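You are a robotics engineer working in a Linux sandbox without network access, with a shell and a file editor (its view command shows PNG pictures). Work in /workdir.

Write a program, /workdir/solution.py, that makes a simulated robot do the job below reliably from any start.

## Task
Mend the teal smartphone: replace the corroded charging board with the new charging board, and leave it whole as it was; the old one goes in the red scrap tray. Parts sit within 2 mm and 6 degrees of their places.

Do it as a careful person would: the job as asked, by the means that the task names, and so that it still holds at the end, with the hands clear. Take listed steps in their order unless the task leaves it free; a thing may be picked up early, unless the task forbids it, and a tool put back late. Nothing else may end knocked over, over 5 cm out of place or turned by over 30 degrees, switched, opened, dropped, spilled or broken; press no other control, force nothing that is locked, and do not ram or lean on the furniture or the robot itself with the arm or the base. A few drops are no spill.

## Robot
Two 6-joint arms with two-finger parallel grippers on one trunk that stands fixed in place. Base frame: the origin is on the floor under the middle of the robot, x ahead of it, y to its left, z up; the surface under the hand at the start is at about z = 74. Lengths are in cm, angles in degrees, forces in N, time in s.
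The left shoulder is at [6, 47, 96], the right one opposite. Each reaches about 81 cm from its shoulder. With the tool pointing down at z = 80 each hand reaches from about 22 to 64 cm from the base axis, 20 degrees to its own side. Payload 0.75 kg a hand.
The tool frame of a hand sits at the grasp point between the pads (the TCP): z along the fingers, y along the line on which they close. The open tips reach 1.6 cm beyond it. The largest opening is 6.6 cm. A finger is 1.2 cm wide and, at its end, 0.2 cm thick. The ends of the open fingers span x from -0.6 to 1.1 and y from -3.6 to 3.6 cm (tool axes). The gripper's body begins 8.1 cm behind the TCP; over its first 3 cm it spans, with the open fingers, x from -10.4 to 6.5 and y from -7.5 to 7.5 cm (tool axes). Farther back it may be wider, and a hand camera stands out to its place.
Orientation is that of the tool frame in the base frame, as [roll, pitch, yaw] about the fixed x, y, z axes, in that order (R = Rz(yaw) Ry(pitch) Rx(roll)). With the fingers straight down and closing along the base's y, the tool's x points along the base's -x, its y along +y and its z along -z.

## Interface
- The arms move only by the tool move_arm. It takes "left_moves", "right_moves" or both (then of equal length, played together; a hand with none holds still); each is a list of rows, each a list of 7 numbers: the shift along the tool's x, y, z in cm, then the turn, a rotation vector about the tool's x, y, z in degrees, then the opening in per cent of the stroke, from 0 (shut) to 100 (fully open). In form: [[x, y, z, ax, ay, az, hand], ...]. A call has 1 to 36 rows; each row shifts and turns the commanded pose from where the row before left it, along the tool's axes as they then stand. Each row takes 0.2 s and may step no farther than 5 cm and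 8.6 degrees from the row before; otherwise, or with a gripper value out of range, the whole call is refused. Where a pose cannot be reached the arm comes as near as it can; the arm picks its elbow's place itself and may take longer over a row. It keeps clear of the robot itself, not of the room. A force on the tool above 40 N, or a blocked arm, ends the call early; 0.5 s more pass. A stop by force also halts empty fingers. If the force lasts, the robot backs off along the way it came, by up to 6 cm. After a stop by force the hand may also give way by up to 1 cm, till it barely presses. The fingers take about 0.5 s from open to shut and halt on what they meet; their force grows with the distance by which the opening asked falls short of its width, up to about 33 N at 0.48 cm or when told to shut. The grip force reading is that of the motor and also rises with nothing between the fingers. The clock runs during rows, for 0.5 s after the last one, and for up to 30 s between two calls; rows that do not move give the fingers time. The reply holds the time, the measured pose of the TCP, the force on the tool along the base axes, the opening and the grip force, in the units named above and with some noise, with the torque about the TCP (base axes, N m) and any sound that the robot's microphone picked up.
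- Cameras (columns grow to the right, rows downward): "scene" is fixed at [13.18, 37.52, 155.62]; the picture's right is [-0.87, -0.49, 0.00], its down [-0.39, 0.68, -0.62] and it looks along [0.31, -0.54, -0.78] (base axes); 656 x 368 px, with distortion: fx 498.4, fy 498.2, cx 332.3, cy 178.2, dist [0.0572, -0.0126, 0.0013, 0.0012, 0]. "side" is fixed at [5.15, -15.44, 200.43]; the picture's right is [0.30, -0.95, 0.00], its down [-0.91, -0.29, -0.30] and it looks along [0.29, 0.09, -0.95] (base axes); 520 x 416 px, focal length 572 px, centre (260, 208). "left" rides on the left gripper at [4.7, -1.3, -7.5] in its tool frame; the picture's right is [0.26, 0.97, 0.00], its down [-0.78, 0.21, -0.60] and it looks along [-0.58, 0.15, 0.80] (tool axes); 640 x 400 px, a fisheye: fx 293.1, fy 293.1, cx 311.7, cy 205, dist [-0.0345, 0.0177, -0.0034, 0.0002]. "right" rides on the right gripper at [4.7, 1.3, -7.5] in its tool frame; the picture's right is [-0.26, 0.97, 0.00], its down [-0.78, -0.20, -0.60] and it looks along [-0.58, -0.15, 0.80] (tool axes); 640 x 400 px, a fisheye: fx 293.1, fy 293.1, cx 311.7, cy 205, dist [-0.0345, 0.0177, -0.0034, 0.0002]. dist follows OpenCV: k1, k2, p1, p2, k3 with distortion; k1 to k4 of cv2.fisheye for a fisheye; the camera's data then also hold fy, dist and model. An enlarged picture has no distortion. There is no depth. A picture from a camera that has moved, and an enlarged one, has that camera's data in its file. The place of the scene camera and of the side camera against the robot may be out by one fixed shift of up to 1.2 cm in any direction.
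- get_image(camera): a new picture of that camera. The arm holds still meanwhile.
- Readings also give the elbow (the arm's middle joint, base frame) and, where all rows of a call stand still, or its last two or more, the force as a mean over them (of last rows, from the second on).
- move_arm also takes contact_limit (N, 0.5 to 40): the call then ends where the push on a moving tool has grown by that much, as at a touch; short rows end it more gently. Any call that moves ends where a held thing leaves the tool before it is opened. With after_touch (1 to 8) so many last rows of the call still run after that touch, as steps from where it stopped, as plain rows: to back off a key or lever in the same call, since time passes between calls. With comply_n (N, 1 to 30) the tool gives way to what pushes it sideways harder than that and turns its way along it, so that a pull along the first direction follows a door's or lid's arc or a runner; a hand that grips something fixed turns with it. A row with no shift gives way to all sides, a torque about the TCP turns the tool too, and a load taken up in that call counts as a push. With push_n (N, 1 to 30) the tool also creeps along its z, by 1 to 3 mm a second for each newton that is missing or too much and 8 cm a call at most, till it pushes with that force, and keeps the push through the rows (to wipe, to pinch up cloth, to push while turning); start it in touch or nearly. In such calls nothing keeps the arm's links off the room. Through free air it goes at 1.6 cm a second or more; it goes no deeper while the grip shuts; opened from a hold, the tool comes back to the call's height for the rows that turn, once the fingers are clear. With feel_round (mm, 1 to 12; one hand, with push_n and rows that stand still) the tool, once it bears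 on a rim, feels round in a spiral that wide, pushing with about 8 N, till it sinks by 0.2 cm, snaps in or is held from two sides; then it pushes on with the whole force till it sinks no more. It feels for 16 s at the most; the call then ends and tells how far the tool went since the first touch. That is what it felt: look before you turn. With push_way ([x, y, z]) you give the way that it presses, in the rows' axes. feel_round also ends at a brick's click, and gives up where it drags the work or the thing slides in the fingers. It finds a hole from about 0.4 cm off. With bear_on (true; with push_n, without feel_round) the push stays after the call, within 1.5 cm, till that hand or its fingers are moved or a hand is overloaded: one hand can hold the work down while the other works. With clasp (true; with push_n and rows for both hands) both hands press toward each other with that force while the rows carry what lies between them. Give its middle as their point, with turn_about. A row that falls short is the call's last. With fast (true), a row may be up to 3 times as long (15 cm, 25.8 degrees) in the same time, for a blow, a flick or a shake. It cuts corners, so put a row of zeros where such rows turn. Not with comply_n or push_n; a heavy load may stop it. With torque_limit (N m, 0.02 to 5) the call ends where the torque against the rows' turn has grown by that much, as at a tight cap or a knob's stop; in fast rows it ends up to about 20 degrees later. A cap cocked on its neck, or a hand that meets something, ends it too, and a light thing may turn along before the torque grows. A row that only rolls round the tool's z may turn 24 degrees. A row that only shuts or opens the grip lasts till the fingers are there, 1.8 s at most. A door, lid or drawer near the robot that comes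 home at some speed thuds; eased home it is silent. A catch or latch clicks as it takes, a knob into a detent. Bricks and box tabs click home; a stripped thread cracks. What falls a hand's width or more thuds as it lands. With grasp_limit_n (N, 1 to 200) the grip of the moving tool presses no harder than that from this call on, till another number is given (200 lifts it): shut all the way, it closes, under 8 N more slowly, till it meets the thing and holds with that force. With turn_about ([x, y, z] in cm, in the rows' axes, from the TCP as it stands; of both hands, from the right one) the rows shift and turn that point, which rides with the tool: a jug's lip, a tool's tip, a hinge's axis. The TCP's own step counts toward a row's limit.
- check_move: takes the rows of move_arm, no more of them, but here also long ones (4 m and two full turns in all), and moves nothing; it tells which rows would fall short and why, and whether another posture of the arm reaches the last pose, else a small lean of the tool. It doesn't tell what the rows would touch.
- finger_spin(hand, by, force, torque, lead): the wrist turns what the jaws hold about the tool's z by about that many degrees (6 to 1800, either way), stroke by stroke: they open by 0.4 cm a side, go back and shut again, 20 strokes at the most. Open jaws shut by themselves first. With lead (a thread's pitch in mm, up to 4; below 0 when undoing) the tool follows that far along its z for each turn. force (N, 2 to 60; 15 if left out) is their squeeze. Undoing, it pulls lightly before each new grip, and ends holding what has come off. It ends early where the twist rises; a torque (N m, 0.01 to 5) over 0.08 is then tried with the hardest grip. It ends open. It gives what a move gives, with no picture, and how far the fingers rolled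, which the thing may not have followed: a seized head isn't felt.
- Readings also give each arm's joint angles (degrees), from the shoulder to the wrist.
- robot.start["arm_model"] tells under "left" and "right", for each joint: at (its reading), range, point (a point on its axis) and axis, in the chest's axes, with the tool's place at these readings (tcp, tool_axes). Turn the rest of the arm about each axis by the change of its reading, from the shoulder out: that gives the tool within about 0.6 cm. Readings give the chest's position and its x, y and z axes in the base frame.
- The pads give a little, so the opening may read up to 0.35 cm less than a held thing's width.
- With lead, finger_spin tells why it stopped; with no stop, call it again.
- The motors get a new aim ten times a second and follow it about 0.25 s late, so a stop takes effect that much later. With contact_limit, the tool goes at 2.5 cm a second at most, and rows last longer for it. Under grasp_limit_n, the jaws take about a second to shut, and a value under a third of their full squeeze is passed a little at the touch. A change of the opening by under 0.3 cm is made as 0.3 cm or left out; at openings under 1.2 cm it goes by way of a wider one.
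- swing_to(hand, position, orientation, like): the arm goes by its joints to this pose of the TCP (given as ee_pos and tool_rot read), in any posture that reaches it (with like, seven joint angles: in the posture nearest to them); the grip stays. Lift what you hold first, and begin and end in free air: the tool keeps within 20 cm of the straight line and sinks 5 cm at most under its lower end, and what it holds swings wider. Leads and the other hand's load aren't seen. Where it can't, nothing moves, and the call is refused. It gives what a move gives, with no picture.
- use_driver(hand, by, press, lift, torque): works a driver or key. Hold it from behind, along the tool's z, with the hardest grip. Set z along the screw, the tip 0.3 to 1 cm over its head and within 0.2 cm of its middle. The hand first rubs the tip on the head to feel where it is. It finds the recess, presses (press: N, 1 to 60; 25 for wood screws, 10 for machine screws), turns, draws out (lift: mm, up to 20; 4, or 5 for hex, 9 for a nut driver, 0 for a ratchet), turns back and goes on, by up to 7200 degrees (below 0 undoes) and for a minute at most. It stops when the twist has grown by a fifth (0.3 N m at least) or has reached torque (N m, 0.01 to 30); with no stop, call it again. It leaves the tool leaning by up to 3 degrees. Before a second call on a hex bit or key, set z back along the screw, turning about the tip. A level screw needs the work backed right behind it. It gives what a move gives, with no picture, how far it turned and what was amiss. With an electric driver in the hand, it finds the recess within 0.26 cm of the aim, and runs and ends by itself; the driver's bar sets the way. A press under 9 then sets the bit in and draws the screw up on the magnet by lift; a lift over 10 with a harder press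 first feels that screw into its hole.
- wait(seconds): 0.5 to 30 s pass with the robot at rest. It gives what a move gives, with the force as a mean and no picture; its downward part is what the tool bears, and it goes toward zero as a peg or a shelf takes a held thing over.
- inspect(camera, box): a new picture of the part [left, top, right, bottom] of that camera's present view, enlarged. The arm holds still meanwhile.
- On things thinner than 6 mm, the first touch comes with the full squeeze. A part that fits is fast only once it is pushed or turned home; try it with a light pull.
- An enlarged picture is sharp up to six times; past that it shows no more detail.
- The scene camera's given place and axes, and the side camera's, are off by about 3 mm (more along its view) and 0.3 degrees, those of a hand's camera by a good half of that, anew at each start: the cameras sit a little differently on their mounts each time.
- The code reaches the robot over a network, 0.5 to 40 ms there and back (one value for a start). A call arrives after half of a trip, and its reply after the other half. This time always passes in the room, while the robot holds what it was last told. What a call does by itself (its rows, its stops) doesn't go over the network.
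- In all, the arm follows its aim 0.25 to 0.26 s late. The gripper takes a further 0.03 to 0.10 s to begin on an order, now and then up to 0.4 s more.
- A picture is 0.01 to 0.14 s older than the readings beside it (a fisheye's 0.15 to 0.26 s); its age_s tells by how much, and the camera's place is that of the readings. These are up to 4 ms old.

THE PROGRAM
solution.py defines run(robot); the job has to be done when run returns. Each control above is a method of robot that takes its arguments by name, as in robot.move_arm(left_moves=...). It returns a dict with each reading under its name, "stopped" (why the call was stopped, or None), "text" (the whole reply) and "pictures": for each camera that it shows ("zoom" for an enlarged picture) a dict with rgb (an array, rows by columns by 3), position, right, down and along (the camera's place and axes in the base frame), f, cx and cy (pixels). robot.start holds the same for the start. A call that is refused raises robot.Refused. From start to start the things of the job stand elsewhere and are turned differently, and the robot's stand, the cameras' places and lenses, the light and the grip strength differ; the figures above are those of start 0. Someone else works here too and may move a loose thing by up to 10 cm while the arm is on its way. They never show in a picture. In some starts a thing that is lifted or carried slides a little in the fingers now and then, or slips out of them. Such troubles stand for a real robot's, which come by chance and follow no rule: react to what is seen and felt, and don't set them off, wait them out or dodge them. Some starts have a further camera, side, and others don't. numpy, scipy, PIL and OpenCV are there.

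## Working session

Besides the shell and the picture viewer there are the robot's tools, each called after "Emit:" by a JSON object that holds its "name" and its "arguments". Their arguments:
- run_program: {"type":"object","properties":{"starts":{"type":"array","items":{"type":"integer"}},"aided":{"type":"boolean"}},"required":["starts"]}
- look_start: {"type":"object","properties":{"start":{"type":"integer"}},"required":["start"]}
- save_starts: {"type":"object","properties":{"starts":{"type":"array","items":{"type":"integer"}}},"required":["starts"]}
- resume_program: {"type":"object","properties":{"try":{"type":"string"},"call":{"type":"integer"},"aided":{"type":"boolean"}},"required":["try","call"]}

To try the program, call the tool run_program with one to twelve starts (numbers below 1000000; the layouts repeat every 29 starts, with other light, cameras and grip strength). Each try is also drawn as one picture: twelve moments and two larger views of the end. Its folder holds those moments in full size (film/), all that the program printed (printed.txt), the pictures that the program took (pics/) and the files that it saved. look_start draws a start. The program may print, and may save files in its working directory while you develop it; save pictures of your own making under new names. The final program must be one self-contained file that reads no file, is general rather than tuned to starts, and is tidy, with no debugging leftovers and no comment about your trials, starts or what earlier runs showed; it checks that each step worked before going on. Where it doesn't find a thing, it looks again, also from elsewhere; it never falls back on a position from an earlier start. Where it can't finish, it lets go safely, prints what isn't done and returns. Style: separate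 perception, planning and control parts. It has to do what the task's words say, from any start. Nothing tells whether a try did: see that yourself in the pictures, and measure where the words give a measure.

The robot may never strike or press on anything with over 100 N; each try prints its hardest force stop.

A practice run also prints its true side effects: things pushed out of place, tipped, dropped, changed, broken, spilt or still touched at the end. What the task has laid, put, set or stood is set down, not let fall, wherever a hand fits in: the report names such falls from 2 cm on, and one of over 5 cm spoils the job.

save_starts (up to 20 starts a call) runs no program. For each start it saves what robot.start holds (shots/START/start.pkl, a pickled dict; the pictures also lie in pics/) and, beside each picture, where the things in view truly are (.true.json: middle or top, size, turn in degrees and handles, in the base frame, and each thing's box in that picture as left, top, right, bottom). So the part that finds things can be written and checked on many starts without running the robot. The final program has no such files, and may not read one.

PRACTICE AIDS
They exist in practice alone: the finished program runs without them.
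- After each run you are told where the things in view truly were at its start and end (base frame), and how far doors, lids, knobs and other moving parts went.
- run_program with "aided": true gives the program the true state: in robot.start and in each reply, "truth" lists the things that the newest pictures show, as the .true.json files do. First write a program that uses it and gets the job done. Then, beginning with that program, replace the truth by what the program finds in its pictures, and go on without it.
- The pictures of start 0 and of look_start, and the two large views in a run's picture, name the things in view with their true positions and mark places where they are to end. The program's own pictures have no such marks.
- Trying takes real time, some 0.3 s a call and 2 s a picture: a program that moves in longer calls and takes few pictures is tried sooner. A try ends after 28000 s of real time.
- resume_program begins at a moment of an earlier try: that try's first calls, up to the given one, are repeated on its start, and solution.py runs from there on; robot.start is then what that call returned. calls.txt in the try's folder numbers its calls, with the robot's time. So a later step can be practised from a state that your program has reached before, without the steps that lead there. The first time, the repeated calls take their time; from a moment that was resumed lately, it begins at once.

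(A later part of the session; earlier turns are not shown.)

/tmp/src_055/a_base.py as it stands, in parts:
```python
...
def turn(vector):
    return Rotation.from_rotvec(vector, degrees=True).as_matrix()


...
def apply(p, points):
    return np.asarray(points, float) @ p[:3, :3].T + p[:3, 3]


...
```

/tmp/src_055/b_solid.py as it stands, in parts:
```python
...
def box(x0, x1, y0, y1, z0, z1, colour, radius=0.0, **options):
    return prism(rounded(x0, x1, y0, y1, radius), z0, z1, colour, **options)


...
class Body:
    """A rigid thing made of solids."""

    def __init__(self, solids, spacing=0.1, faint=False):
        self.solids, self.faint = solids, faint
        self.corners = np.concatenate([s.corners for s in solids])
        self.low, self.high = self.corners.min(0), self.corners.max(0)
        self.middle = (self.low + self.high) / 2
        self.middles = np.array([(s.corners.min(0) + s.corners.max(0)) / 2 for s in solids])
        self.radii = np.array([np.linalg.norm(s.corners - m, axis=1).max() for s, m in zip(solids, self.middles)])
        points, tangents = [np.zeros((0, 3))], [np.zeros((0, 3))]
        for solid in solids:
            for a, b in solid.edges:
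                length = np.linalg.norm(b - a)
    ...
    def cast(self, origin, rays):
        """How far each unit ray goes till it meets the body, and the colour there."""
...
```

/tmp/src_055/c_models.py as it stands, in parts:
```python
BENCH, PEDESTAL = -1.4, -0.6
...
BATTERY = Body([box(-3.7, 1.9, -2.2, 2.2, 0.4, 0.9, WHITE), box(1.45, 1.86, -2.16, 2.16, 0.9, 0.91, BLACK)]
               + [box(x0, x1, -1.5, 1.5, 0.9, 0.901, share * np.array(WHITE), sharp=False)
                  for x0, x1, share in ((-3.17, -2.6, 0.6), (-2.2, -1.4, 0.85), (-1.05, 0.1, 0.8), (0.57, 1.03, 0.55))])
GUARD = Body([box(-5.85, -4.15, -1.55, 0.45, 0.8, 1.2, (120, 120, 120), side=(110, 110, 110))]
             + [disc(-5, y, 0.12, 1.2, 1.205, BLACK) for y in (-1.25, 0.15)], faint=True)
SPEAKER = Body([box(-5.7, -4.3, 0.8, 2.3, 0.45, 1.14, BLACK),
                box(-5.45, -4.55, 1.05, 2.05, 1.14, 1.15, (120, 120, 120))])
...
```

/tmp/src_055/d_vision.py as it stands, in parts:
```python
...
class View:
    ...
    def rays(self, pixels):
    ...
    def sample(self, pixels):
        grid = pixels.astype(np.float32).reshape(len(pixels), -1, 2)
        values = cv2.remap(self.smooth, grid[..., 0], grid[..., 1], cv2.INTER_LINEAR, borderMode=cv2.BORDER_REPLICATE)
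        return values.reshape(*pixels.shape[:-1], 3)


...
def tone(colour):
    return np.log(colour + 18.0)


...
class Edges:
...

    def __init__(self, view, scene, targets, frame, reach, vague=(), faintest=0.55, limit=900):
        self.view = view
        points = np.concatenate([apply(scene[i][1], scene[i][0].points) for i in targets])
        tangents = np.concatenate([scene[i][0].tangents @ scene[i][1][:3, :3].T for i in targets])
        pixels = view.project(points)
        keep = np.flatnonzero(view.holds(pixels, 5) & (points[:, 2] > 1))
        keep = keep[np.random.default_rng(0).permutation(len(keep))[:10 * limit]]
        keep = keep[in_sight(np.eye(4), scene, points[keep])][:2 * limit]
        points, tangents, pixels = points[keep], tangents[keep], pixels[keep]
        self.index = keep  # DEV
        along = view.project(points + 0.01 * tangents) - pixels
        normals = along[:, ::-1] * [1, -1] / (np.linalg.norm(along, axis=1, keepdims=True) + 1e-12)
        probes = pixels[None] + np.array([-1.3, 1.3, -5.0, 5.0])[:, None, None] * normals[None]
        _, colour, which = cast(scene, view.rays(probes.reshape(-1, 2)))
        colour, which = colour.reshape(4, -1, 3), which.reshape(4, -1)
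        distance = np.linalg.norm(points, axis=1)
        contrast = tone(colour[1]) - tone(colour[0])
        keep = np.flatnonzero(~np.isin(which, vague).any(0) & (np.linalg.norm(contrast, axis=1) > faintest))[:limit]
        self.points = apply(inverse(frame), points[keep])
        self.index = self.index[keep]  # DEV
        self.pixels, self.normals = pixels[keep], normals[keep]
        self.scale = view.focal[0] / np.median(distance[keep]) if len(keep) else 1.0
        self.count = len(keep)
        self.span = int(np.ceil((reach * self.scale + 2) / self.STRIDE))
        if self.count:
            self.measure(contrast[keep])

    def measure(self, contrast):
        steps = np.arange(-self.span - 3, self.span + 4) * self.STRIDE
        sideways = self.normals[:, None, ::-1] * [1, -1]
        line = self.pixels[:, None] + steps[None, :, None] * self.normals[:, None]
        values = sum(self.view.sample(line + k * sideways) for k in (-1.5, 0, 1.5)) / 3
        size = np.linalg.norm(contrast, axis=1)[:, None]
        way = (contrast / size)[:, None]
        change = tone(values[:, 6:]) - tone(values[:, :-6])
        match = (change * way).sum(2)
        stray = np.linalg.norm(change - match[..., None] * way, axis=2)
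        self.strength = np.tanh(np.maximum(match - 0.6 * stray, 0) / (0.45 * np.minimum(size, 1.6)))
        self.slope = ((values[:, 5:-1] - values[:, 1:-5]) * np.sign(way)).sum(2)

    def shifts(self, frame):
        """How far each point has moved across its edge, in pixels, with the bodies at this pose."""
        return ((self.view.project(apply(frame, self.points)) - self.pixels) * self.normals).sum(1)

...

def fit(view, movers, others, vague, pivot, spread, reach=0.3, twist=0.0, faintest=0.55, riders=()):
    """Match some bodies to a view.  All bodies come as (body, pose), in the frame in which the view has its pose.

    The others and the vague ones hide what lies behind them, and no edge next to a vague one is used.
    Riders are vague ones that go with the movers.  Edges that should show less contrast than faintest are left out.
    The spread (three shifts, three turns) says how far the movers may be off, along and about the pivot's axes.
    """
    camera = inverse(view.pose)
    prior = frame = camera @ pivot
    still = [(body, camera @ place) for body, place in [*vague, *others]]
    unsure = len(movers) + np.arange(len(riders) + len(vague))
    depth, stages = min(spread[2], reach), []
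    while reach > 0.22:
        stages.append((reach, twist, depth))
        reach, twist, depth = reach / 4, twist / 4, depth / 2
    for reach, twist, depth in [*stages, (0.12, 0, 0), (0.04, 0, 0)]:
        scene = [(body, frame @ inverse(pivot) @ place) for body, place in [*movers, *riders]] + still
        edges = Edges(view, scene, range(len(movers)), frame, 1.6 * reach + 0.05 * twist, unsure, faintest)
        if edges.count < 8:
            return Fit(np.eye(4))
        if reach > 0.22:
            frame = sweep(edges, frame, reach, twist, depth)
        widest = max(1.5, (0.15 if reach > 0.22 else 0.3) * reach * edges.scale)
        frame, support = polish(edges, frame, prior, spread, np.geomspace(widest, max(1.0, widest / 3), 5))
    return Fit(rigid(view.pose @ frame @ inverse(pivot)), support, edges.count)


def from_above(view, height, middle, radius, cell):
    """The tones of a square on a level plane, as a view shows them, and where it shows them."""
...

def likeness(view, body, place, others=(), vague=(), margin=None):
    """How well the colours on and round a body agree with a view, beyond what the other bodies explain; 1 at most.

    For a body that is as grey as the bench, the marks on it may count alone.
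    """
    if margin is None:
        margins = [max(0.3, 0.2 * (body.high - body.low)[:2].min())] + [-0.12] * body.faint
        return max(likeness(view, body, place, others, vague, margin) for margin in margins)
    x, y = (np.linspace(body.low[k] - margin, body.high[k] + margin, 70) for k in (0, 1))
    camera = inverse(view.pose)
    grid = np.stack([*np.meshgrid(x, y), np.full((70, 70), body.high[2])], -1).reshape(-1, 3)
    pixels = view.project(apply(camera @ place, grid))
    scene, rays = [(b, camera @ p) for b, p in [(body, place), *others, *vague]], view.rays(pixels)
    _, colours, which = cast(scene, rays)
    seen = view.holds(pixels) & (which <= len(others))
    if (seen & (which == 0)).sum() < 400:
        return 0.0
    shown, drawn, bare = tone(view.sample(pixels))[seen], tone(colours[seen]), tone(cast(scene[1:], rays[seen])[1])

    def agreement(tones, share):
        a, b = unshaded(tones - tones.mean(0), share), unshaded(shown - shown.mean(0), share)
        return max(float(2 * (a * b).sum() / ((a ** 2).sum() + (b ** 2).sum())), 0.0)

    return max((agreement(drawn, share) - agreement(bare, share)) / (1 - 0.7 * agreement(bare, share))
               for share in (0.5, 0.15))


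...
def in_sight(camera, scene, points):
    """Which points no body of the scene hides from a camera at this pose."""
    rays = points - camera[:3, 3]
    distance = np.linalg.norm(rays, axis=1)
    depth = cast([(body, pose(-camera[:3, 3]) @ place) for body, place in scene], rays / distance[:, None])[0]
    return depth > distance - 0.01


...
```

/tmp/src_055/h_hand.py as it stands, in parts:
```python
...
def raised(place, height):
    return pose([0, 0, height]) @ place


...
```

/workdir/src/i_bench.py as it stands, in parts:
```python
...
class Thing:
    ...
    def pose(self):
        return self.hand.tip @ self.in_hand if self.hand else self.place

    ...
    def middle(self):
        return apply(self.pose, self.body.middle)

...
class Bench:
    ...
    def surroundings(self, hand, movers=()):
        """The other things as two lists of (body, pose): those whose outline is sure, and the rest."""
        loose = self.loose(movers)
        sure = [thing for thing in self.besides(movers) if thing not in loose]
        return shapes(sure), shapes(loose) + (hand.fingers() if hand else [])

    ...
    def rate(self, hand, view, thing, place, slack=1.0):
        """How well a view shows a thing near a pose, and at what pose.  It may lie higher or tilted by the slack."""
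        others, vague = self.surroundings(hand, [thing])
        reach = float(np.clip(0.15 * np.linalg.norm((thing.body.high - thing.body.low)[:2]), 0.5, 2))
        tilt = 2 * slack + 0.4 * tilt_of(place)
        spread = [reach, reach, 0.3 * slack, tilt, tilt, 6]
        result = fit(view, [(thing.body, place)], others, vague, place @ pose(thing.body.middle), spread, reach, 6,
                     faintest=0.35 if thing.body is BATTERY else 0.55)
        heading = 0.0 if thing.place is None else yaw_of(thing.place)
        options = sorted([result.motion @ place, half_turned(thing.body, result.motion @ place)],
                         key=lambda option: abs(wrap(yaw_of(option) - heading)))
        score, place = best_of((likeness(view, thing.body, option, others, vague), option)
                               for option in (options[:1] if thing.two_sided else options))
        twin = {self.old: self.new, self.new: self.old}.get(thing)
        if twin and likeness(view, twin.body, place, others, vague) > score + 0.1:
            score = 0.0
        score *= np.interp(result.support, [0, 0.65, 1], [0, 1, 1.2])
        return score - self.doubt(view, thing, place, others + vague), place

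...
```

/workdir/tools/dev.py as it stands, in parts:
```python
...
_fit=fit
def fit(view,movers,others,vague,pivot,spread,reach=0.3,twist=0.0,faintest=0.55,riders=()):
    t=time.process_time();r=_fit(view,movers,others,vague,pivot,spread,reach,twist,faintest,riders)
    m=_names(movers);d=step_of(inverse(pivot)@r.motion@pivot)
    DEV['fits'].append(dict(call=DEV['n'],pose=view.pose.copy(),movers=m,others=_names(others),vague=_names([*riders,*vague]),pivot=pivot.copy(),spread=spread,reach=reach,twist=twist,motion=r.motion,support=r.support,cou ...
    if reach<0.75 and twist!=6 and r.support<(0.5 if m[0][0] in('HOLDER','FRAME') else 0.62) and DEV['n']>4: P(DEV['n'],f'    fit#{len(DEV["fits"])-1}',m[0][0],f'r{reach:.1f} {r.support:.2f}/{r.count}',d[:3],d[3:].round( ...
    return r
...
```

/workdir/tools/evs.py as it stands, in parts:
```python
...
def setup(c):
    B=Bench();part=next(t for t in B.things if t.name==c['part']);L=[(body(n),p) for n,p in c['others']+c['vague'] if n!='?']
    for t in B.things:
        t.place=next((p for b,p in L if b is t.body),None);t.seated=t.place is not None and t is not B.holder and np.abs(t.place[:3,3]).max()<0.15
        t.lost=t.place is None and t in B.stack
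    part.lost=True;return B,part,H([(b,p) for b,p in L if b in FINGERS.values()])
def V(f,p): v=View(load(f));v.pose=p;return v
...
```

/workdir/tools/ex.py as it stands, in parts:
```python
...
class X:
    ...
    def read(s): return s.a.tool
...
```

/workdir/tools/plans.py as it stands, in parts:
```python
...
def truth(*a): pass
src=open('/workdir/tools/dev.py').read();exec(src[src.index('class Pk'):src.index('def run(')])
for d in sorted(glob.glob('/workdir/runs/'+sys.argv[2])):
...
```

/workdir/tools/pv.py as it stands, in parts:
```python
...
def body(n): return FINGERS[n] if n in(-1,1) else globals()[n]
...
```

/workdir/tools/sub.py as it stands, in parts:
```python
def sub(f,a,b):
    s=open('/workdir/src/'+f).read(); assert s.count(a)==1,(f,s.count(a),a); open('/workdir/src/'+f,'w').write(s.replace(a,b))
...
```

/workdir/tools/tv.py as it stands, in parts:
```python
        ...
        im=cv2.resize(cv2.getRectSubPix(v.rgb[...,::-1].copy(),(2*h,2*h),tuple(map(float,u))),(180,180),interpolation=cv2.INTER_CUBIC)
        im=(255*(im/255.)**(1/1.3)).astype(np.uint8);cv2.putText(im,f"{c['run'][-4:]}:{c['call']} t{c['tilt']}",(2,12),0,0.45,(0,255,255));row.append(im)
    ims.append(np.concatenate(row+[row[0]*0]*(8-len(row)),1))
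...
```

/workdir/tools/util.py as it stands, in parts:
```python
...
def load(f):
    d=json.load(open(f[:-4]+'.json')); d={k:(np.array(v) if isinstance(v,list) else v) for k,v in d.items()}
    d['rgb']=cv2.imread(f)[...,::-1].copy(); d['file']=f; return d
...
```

View /workdir/view/a.png

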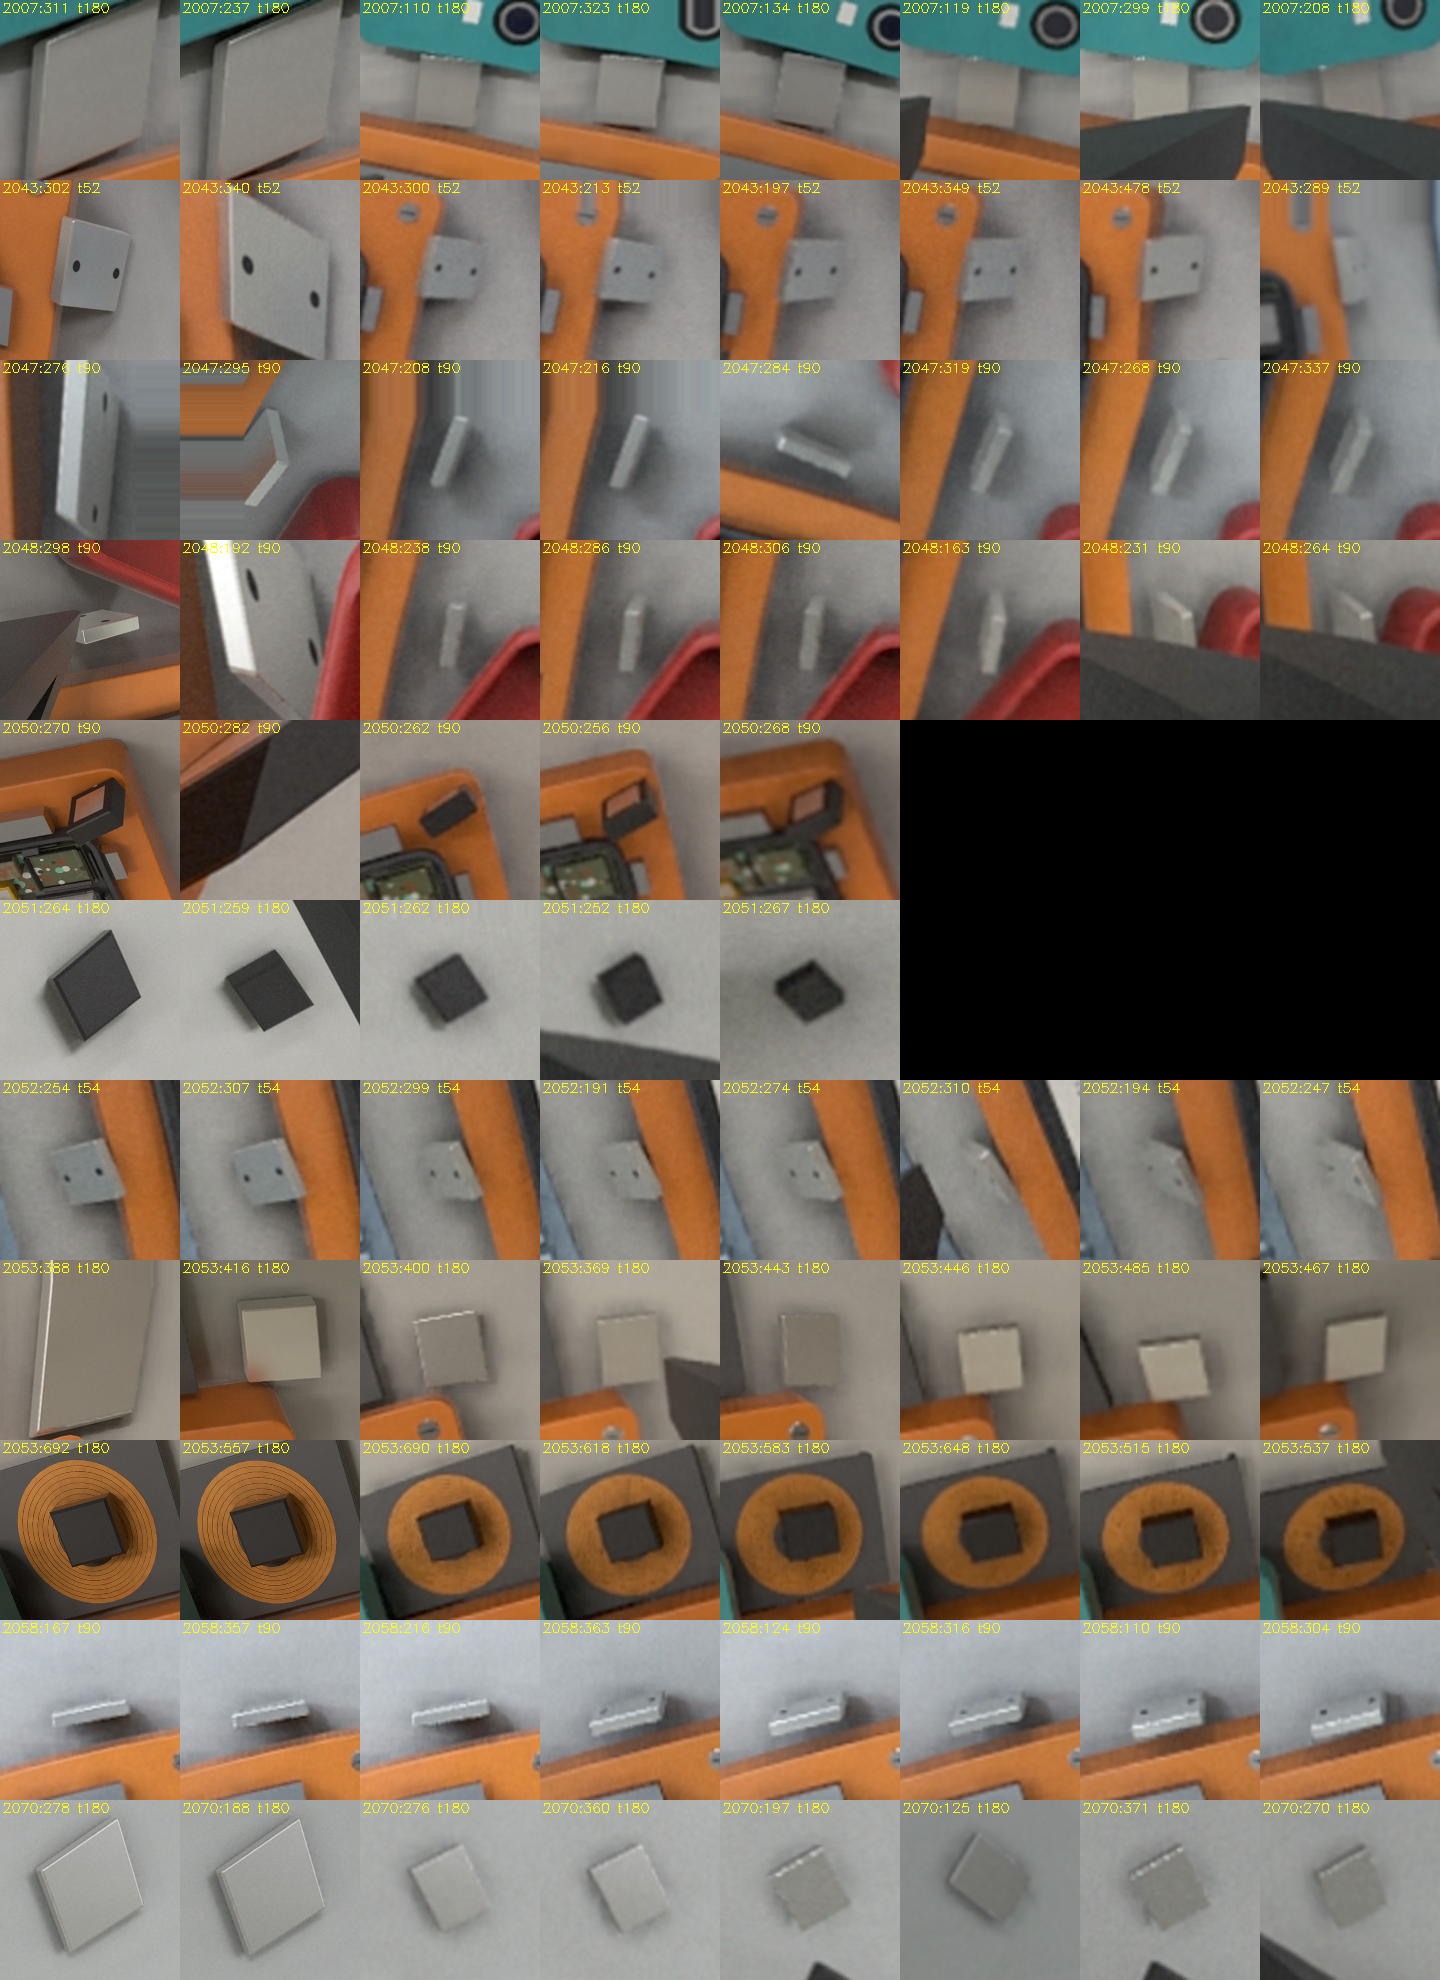

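```bash
cd /workdir; python3 - <<'E'
exec(open('tools/sub.py').read())
sub('b_solid.py','''    """A rigid thing made of solids."""

    def __init__(self, solids, spacing=0.1, faint=False):
        self.solids, self.faint = solids, faint
''','''    """A rigid thing made of solids.  Edges that should show less contrast than faintest are not looked for."""

    def __init__(self, solids, spacing=0.1, grey=False, faintest=0.55):
        self.solids, self.grey, self.faintest = solids, grey, faintest
''')
sub('c_models.py','''(0.57, 1.03, 0.55))])
''','''(0.57, 1.03, 0.55))],
               faintest=0.35)
''')
sub('c_models.py','''for y in (-1.25, 0.15)], faint=True)
''','''for y in (-1.25, 0.15)], grey=True)
BLANK_GUARD = Body([box(-5.85, -4.15, -1.55, 0.45, 0.8, 1.2, (152, 152, 152), side=(126, 126, 126))], faintest=0.05)
''')
sub('d_vision.py','''reach, vague=(), faintest=0.55, limit=900):
        self.view = view
''','''reach, vague=(), limit=900):
        self.view, faintest = view, min(scene[i][0].faintest for i in targets)
''')
sub('d_vision.py','''        self.strength = np.tanh(np.maximum(match - 0.6 * stray, 0) / (0.45 * np.minimum(size, 1.6)))
        self.slope = ((values[:, 5:-1] - values[:, 1:-5]) * np.sign(way)).sum(2)
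''','''        slope = ((values[:, 5:-1] - values[:, 1:-5]) * np.sign(way)).sum(2)
        # Between two like greys, the light decides which is the brighter.
        match, self.slope = np.where(size < 0.35, np.abs([match, slope]), [match, slope])
        self.strength = np.tanh(np.maximum(match - 0.6 * stray, 0) / (0.45 * np.clip(size, 0.3, 1.6)))
''')
sub('d_vision.py','twist=0.0, faintest=0.55, riders=()):','twist=0.0, riders=()):')
sub('d_vision.py','''movers.  Edges that should show less contrast than faintest are left out.''','movers.')
sub('d_vision.py',', unsure, faintest)',', unsure)')
sub('d_vision.py','[-0.12] * body.faint','[-0.12] * body.grey')
sub('d_vision.py','''    shown, drawn, bare = tone(view.sample(pixels))[seen], tone(colours[seen]), tone(cast(scene[1:], rays[seen])[1])
''','''    if body is BLANK_GUARD:
        return plainness(tone(view.sample(pixels))[seen & (which == 0)])
    shown, drawn, bare = tone(view.sample(pixels))[seen], tone(colours[seen]), tone(cast(scene[1:], rays[seen])[1])
''')
sub('d_vision.py','''def likeness(view''','''def plainness(tones):
    """How even and how grey some tones are; 1 at most."""
    unevenness, hue = np.ptp(np.percentile(tones.mean(1), [25, 75])), np.percentile(np.ptp(tones, axis=1), 80)
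    return float(1 - 3 * max(unevenness - 0.12, 0) - 5 * max(hue - 0.2, 0))


def likeness(view''')
sub('i_bench.py','''spread, reach, 6,
                     faintest=0.35 if thing.body is BATTERY else 0.55)''','spread, reach, 6)')
s=open('tools/dev.py').read().replace('twist=0.0,faintest=0.55,riders=()','twist=0.0,riders=()').replace('twist,faintest,riders','twist,riders');open('tools/dev.py','w').write(s)
E
cat > tools/evt.py <<'E'
"""evt.py K/N [filter] : the tumbled guard in recorded views"""
import sys;args2=sys.argv[1:];sys.argv=sys.argv[:1]
exec(open('/workdir/tools/evs.py').read())
C=[c for c in pickle.load(open('/tmp/tumb.pkl','rb')) if 'guard' in c['part'] and (len(args2)<2 or any(a in f"{c['run']}:{c['call']} {c['kind']}" for a in args2[1:]))]
def stances(body,yaw,spot,slopes):
    for slope in slopes:
        for spin in(0,90):
            p=pose([*spot,0],yaw=yaw)@pose(rotation=turn([0,-slope,0])@turn([0,0,spin]))@pose(-body.middle)
            yield raised(p,BENCH-apply(p,body.corners)[:,2].min())
if __name__=='__main__' and args2:
  k,n=map(int,args2[0].split('/'))
  for c in C[k::n]:
    B,part,h=setup(c);part.body=BLANK_GUARD;v=V(c['file'],c['pose']);ot,vg=B.surroundings(h,[part]);x,y,_=c['centre']
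    if c['tilt']>170: G=stances(part.body,c['yaw'],(x,y),[0])
    else: G=stances(part.body,0 if x<-8.2 else -90*np.sign(y),(x,y),[c['tilt']])
    R=[]
    for g in G:
        r=fit(v,[(part.body,g)],ot,vg,g@pose(part.body.middle),[.5,.5,.3 if c['tilt']<170 else .03,2,2,6],0.6,6);p=r.motion@g
        R.append((r.support,r.count,likeness(v,part.body,p,ot,vg),(apply(p,part.body.middle)-c['centre']).round(1)))
    print(c['run'][-4:],c['call'],c['kind'][:3],c['tilt'],f"d{c['dist']:.0f}",*(f"| {s:.2f}/{n} {l:.2f} {e}" for s,n,l,e in R))
E
python3 tools/evt.py 0/1 inspect; python3 tools/evt.py 0/5 get_image
```

```text
2007 235 ins 180 d21 | 0.83/108 1.00 [ 0.  0. -0.] | 0.54/108 1.00 [-0.1 -0.1 -0. ]
2007 237 ins 180 d21 | 0.92/108 1.00 [ 0.  0. -0.] | 0.64/108 1.00 [0.1 0.  0. ]
2007 311 ins 180 d21 | 0.76/108 1.00 [-0.1 -0.1  0. ] | 0.66/108 1.00 [ 0. -0.  0.]
2043 140 ins 52 d18 | 0.73/78 1.00 [-0.2 -0.  -0. ] | 0.82/73 1.00 [ 0.   0.1 -0. ]
2043 227 ins 52 d18 | 0.71/80 1.00 [-0.2 -0.1 -0. ] | 0.83/76 1.00 [ 0.   0.1 -0. ]
2043 264 ins 52 d19 | 0.48/86 1.00 [-0.1  0.1 -0. ] | 0.84/90 1.00 [ 0.1  0.2 -0.2]
2043 273 ins 52 d20 | 0.50/86 1.00 [-0.1  0.1 -0.1] | 0.79/91 1.00 [ 0.1  0.2 -0.2]
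2043 275 ins 52 d20 | 0.50/86 1.00 [-0.1  0.1 -0.1] | 0.81/90 1.00 [ 0.1  0.2 -0.2]
2043 286 ins 52 d22 | 1.00/29 1.00 [-0.1  0.1 -0.2] | 0.66/44 1.00 [-0.1  0.1 -0.1]
2043 295 ins 52 d18 | 0.57/99 1.00 [ 0.1  0.1 -0.1] | 0.69/108 1.00 [-0.   0.2 -0.1]
2043 302 ins 52 d17 | 0.56/108 1.00 [ 0.1  0.1 -0.1] | 0.80/108 1.00 [-0.1 -0.   0.1]
2043 313 ins 52 d23 | 0.72/96 1.00 [ 0.2  0.1 -0.2] | 0.99/86 1.00 [ 0.1  0.2 -0.4]
2043 340 ins 52 d17 | 0.70/86 1.00 [-0.  -0.1 -0.1] | 0.89/100 1.00 [ 0.1  0.  -0.2]
2043 385 ins 52 d18 | 0.60/78 0.95 [-0.2 -0.1  0. ] | 0.88/73 1.00 [-0.   0.1 -0. ]
2043 431 ins 52 d20 | 0.49/86 1.00 [-0.1  0.1 -0.1] | 0.82/90 1.00 [ 0.1  0.2 -0.2]
2043 440 ins 52 d18 | 0.49/86 1.00 [ 0.1  0.  -0.1] | 0.73/108 1.00 [-0.   0.1 -0.1]
2043 494 ins 52 d21 | 0.94/31 1.00 [-0.  -0.1 -0.1] | 0.94/47 1.00 [-0.   0.1 -0.1]
2043 508 ins 52 d19 | 0.48/85 1.00 [-0.1  0.1 -0.1] | 0.77/90 1.00 [ 0.1  0.2 -0.2]
2043 517 ins 52 d18 | 0.57/89 1.00 [ 0.1  0.  -0. ] | 0.71/108 1.00 [-0.   0.2 -0.1]
2043 538 ins 52 d21 | 0.93/29 1.00 [-0.1 -0.1 -0.1] | 0.98/44 1.00 [-0.1  0.1 -0.1]
2043 559 ins 52 d18 | 0.41/107 0.68 [-0.  -0.1 -0. ] | 0.64/107 1.00 [-0.1 -0.  -0.2]
2047 276 ins 90 d17 | 0.75/107 0.48 [ 0.1 -0.   0. ] | 0.67/107 0.48 [0.2 0.  0.1]
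2047 295 ins 90 d29 | 0.94/36 0.62 [ 0.2 -0.1  0. ] | 0.73/44 0.68 [ 0.  -0.2 -0.1]
2048 192 ins 90 d19 | 0.53/106 0.75 [-0.3 -0.   0. ] | 0.62/101 0.62 [-0.2 -0.1 -0.2]
2048 228 ins 90 d23 | 0.40/53 0.75 [ 0.1 -0.1 -0.2] | 0.58/73 0.56 [-0.   0.1 -0.1]
2048 298 ins 90 d12 | 0.67/66 1.00 [ 0.2  0.1 -0. ] | 0.72/68 1.00 [0.2 0.2 0.1]
2048 326 ins 90 d19 | 0.51/108 0.71 [-0.3 -0.1  0.1] | 0.66/107 0.59 [-0.2 -0.2 -0.1]
2053 388 ins 180 d19 | 0.82/84 0.95 [-0.  0.  0.] | 0.70/90 0.95 [ 0.1  0.1 -0. ]
2053 416 ins 180 d24 | 0.82/108 0.80 [-0.3  0.3 -0. ] | 0.65/108 0.65 [-0.1  0.4 -0. ]
2070 188 ins 180 d19 | 0.69/108 1.00 [ 0.  0. -0.] | 0.61/108 1.00 [-0.2  0.  -0. ]
2070 278 ins 180 d19 | 0.71/108 1.00 [-0. -0. -0.] | 0.61/108 1.00 [-0.3 -0.  -0. ]
2070 362 ins 180 d19 | 0.72/108 1.00 [-0. -0. -0.] | 0.62/108 1.00 [-0.  -0.2 -0. ]
2007 104 get 180 d21 | 0.92/88 1.00 [ 0.1 -0.1 -0. ] | 0.77/108 0.91 [ 0.2 -0.  -0. ]
2007 119 get 180 d19 | 0.88/85 0.94 [ 0.  -0.1 -0. ] | 0.65/108 1.00 [ 0.2 -0.2  0. ]
2007 156 get 180 d21 | 0.55/98 1.00 [0.1 0.1 0. ] | 0.61/100 1.00 [0.3 0.2 0. ]
2007 183 get 180 d26 | 0.79/62 0.06 [ 0.2 -0.   0. ] | 0.68/65 0.03 [ 0.5 -0.1  0. ]
2007 228 get 180 d24 | 0.79/71 0.52 [0.2 0.2 0. ] | 0.77/77 0.21 [ 0.4 -0.   0. ]
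2007 276 get 180 d22 | 0.90/80 0.78 [ 0.1  0.1 -0. ] | 0.77/93 0.56 [0.2 0.3 0. ]
2007 309 get 180 d21 | 0.74/72 1.00 [-0.  -0.1 -0. ] | 0.81/108 1.00 [0.1 0.1 0. ]
2043 109 get 52 d20 | 0.66/86 1.00 [-0.2  0.  -0.1] | 0.77/107 1.00 [ 0.   0.1 -0.1]
2043 184 get 52 d25 | 0.77/101 -0.75 [ 0.   0.1 -0.1] | 0.71/108 -0.67 [0.1 0.  0. ]
2043 213 get 52 d17 | 0.75/108 1.00 [ 0.2 -0.   0.1] | 0.81/108 1.00 [ 0.   0.1 -0. ]
2043 280 get 52 d22 | 0.48/100 0.16 [-0.  -0.3  0. ] | 0.80/107 1.00 [-0.   0.1 -0.1]
2043 344 get 52 d19 | 0.57/86 1.00 [-0.1 -0.  -0.1] | 0.68/106 1.00 [-0.   0.1 -0.1]
2043 376 get 52 d23 | 0.32/85 1.00 [-0.2  0.  -0.2] | 0.68/105 1.00 [ 0.  -0.1  0. ]
2043 436 get 52 d18 | 0.66/108 1.00 [0.1 0.  0. ] | 0.81/108 1.00 [-0.1  0.1 -0.1]
2043 490 get 52 d21 | 0.67/84 0.77 [-0.1 -0.1 -0. ] | 0.78/106 1.00 [-0.   0.  -0.1]
2043 536 get 52 d21 | 0.65/84 0.86 [-0.2 -0.1 -0.1] | 0.80/105 1.00 [-0.   0.  -0.1]
2047 211 get 90 d20 | 0.87/78 1.00 [-0.1 -0.   0. ] | 0.75/79 1.00 [-0.2 -0.   0. ]
2047 268 get 90 d18 | 0.88/77 1.00 [-0.  -0.   0.1] | 0.69/78 1.00 [ 0.1 -0.1  0.2]
2047 298 get 90 d22 | 0.93/75 0.68 [0.  0.  0.1] | 0.84/75 0.70 [ 0.2 -0.   0.1]
2047 332 get 90 d17 | 0.82/57 0.64 [-0.4  0.  -0. ] | 0.72/57 0.61 [-0.3  0.1  0.1]
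2048 166 get 90 d17 | 0.88/97 1.00 [ 0.2  0.1 -0.2] | 0.91/97 1.00 [0.1 0.1 0. ]
2048 217 get 90 d26 | 0.94/108 1.00 [-0.  -0.1 -0.2] | 0.95/108 0.99 [-0.  -0.1 -0. ]
2048 264 get 90 d20 | 0.94/36 1.00 [0.2 0.1 0. ] | 0.95/38 1.00 [0.1 0.1 0.1]
2048 312 get 90 d21 | 0.72/79 0.90 [0.4 0.1 0.1] | 0.73/79 0.88 [0.2 0.1 0.1]
2052 194 get 54 d20 | 0.65/97 0.81 [-0.   0.1 -0.1] | 0.66/107 1.00 [-0.3 -0.  -0. ]
2052 223 get 54 d40 | 1.00/21 -1.88 [-0.  -0.1  0.1] | 0.40/20 -1.02 [-0.  -0.1  0.2]
2052 269 get 54 d34 | 0.41/107 -2.44 [ 0.1 -0.   0. ] | 0.41/107 -3.11 [0.1 0.1 0.1]
2052 307 get 54 d17 | 0.79/108 1.00 [ 0.2 -0.1 -0.1] | 0.88/108 1.00 [ 0.  -0.2 -0. ]
2053 374 get 180 d19 | 0.62/108 0.95 [-0.   0.1 -0. ] | 0.69/108 0.95 [0.  0.1 0. ]
2053 440 get 180 d19 | 0.97/100 0.94 [-0. -0. -0.] | 0.68/99 0.94 [-0.   0.2  0. ]
2053 485 get 180 d22 | 0.99/98 0.87 [ 0.6 -0.1  0. ] | 0.71/99 0.43 [ 0.5 -0.2  0. ]
2058 124 get 90 d17 | 0.80/106 1.00 [ 0.1 -0.  -0.1] | 0.73/106 1.00 [-0.1  0.1  0.2]
2058 167 get 90 d16 | 0.97/92 1.00 [ 0.1 -0.3 -0.1] | 0.99/88 1.00 [ 0.1 -0.2  0.1]
2058 210 get 90 d19 | 0.86/107 0.95 [0. 0. 0.] | 0.79/107 1.00 [-0.1  0.1  0.1]
2058 228 get 90 d23 | 0.94/108 0.86 [ 0.  -0.1  0.2] | 0.72/108 0.78 [0.  0.  0.4]
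2058 266 get 90 d22 | 0.94/108 0.89 [ 0.1 -0.1  0.1] | 0.71/108 0.80 [0.  0.1 0.4]
2058 307 get 90 d20 | 0.88/108 0.87 [ 0.  -0.   0.1] | 0.79/108 0.90 [-0.1  0.1  0.1]
2058 347 get 90 d22 | 0.90/107 0.87 [ 0.1 -0.1  0.1] | 0.66/107 0.76 [ 0.  -0.1  0.4]
2058 363 get 90 d17 | 0.76/106 0.98 [ 0.1 -0.  -0.1] | 0.79/106 1.00 [-0.1  0.   0.1]
2070 131 get 180 d23 | 0.77/108 1.00 [-0.1 -0.2 -0. ] | 0.91/108 1.00 [-0.1  0.   0. ]
2070 191 get 180 d24 | 0.79/72 1.00 [0.4 0.  0. ] | 0.80/70 1.00 [0.3 0.2 0. ]
2070 238 get 180 d22 | 0.82/74 1.00 [0.  0.1 0. ] | 0.70/77 1.00 [0.2 0.  0. ]
2070 287 get 180 d20 | 0.85/88 1.00 [-0.  -0.1  0. ] | 0.70/92 1.00 [ 0.1 -0.2 -0. ]
2070 348 get 180 d25 | 0.85/72 1.00 [-0.2  0.  -0. ] | 0.74/70 1.00 [-0.2 -0.1 -0. ]
```

```bash
cd /workdir; cat > /tmp/blob.py <<'E'
import sys;A=sys.argv[1:];sys.argv=sys.argv[:1]
exec(open('/workdir/tools/evt.py').read())
def grey_marks(view, scene, middle, radius, cell=0.1):
    tones, seen = from_above(view, BENCH + 0.5, middle, radius, cell)
    line = (np.arange(len(tones)) - len(tones) // 2) * cell
    points = np.stack([*np.meshgrid(middle[0] + line, middle[1] + line), np.full(seen.shape, BENCH + 0.5)], -1)
    seen &= in_sight(view.pose, scene, points.reshape(-1, 3)).reshape(seen.shape) & (np.ptp(tones, axis=2) < 0.3)
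    seen = cv2.erode(seen.astype(np.uint8), np.ones((7, 7)))
    sharp = np.minimum(np.abs(cv2.Laplacian(cv2.GaussianBlur(tones.mean(2), (0, 0), 1.0), -1)), 0.04)
    busy = cv2.GaussianBlur(np.maximum(sharp - 0.008, 0) * seen, (0, 0), 7)
    peaks = (busy == cv2.dilate(busy, np.ones((15, 15)))) & (busy > 0.0005)
    return points[peaks], busy[peaks], sharp*seen
ims=[]
for c in [c for c in C if c['kind']=='get_image'][::int(A[0])]:
    B,part,h=setup(c);v=V(c['file'],c['pose']);t0=time.time();mid=c['centre'][:2]+[2,-3]
    P_,b,im=grey_marks(v,sum(B.surroundings(h,[part]),[]),mid,12);o=np.argsort(-b);d=np.linalg.norm(P_[o,:2]-c['centre'][:2],axis=1)
    k=int(d.argmin()) if len(d) else -1
    print(c['run'][-4:],c['call'],c['tilt'],f"d{c['dist']:.0f}",len(b),f"rank {k} off {d[k]:.1f} {1000*b[o][k]:.1f} | top {(1000*b[o][:4]).round(1)}" if k>=0 else '',f'{time.time()-t0:.1f}s')
    im=cv2.cvtColor((im*255/0.04).astype(np.uint8),cv2.COLOR_GRAY2BGR);cv2.circle(im,(100,150),18,(0,255,0));cv2.putText(im,f"{c['run'][-4:]}:{c['call']}",(2,12),0,0.45,(0,255,255));ims.append(im)
ims=ims[:28];ims+=[ims[0]*0]*(-len(ims)%7)
cv2.imwrite('/workdir/view/a.png',np.concatenate([np.concatenate(ims[i:i+7],1) for i in range(0,len(ims),7)],0))
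E
python3 /tmp/blob.py 8
```

```text
2007 104 180 d21 11 rank 2 off 0.7 4.9 | top [9.  5.4 4.9 2. ] 0.1s
2007 134 180 d18 6 rank 5 off 1.3 6.0 | top [28.6 19.7  9.1  8.7] 0.1s
2007 198 180 d21 10 rank 7 off 1.0 3.4 | top [28.9 28.7 13.5  8.2] 0.1s
2007 269 180 d21 18 rank 11 off 1.0 4.7 | top [18.6 12.1  8.3  6.9] 0.1s
2007 323 180 d18 8 rank 5 off 1.1 6.3 | top [29.8 20.7 15.8  9.3] 0.1s
2043 184 52 d25 6 rank 4 off 1.6 2.3 | top [27.   7.   3.9  3. ] 0.1s
2043 262 52 d19 8 rank 7 off 0.5 1.0 | top [10.8 10.4 10.4  4.7] 0.1s
2043 349 52 d18 10 rank 5 off 0.8 7.6 | top [28.2 17.4  8.2  8.1] 0.1s
2043 429 52 d20 8 rank 1 off 3.2 11.1 | top [11.4 11.1  4.5  3.6] 0.1s
2043 506 52 d19 9 rank 8 off 1.2 0.9 | top [11.  10.5  9.5  8.8] 0.1s
2047 211 90 d20 11 rank 0 off 0.5 14.4 | top [14.4  4.3  3.   2.4] 0.1s
2047 284 90 d17 10 rank 0 off 0.1 15.6 | top [15.6 12.9  7.5  5.7] 0.1s
2047 337 90 d18 12 rank 0 off 0.3 14.4 | top [14.4  5.1  4.1  1.6] 0.1s
2048 187 90 d30 7 rank 1 off 0.4 7.7 | top [9.8 7.7 4.7 3. ] 0.1s
2048 286 90 d17 4 rank 1 off 0.3 15.2 | top [17.6 15.2 15.   1.6] 0.1s
2052 194 54 d20 12 rank 6 off 0.4 5.3 | top [10.7 10.2  9.9  7.7] 0.1s
2052 254 54 d17 8 rank 0 off 0.7 8.3 | top [8.3 5.8 5.6 4.7] 0.1s
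2052 310 54 d20 6 rank 4 off 0.5 3.5 | top [11.4 10.4 10.2  7.2] 0.1s
2053 434 180 d22 7 rank 1 off 0.3 12.1 | top [14.1 12.1  8.9  8.2] 0.1s
2058 113 90 d20 11 rank 0 off 0.8 8.3 | top [8.3 6.3 6.3 6.3] 0.1s
2058 167 90 d16 10 rank 0 off 0.3 14.0 | top [14.   3.1  2.8  2.7] 0.1s
2058 219 90 d22 9 rank 0 off 0.7 7.5 | top [7.5 5.2 4.7 3.7] 0.1s
2058 269 90 d17 13 rank 0 off 0.4 11.2 | top [11.2  5.7  5.   5. ] 0.1s
2058 322 90 d24 12 rank 0 off 0.5 5.9 | top [5.9 5.  4.  2.8] 0.1s
2058 396 90 d23 10 rank 0 off 0.6 6.7 | top [6.7 4.8 2.5 2.4] 0.1s
2070 191 180 d24 13 rank 4 off 0.8 6.7 | top [9.2 8.9 8.1 8. ] 0.1s
2070 276 180 d19 10 rank 0 off 0.9 9.4 | top [9.4 7.6 7.4 6.9] 0.1s
2070 354 180 d22 16 rank 2 off 1.1 7.0 | top [9.2 8.8 7.  5.7] 0.1s
```

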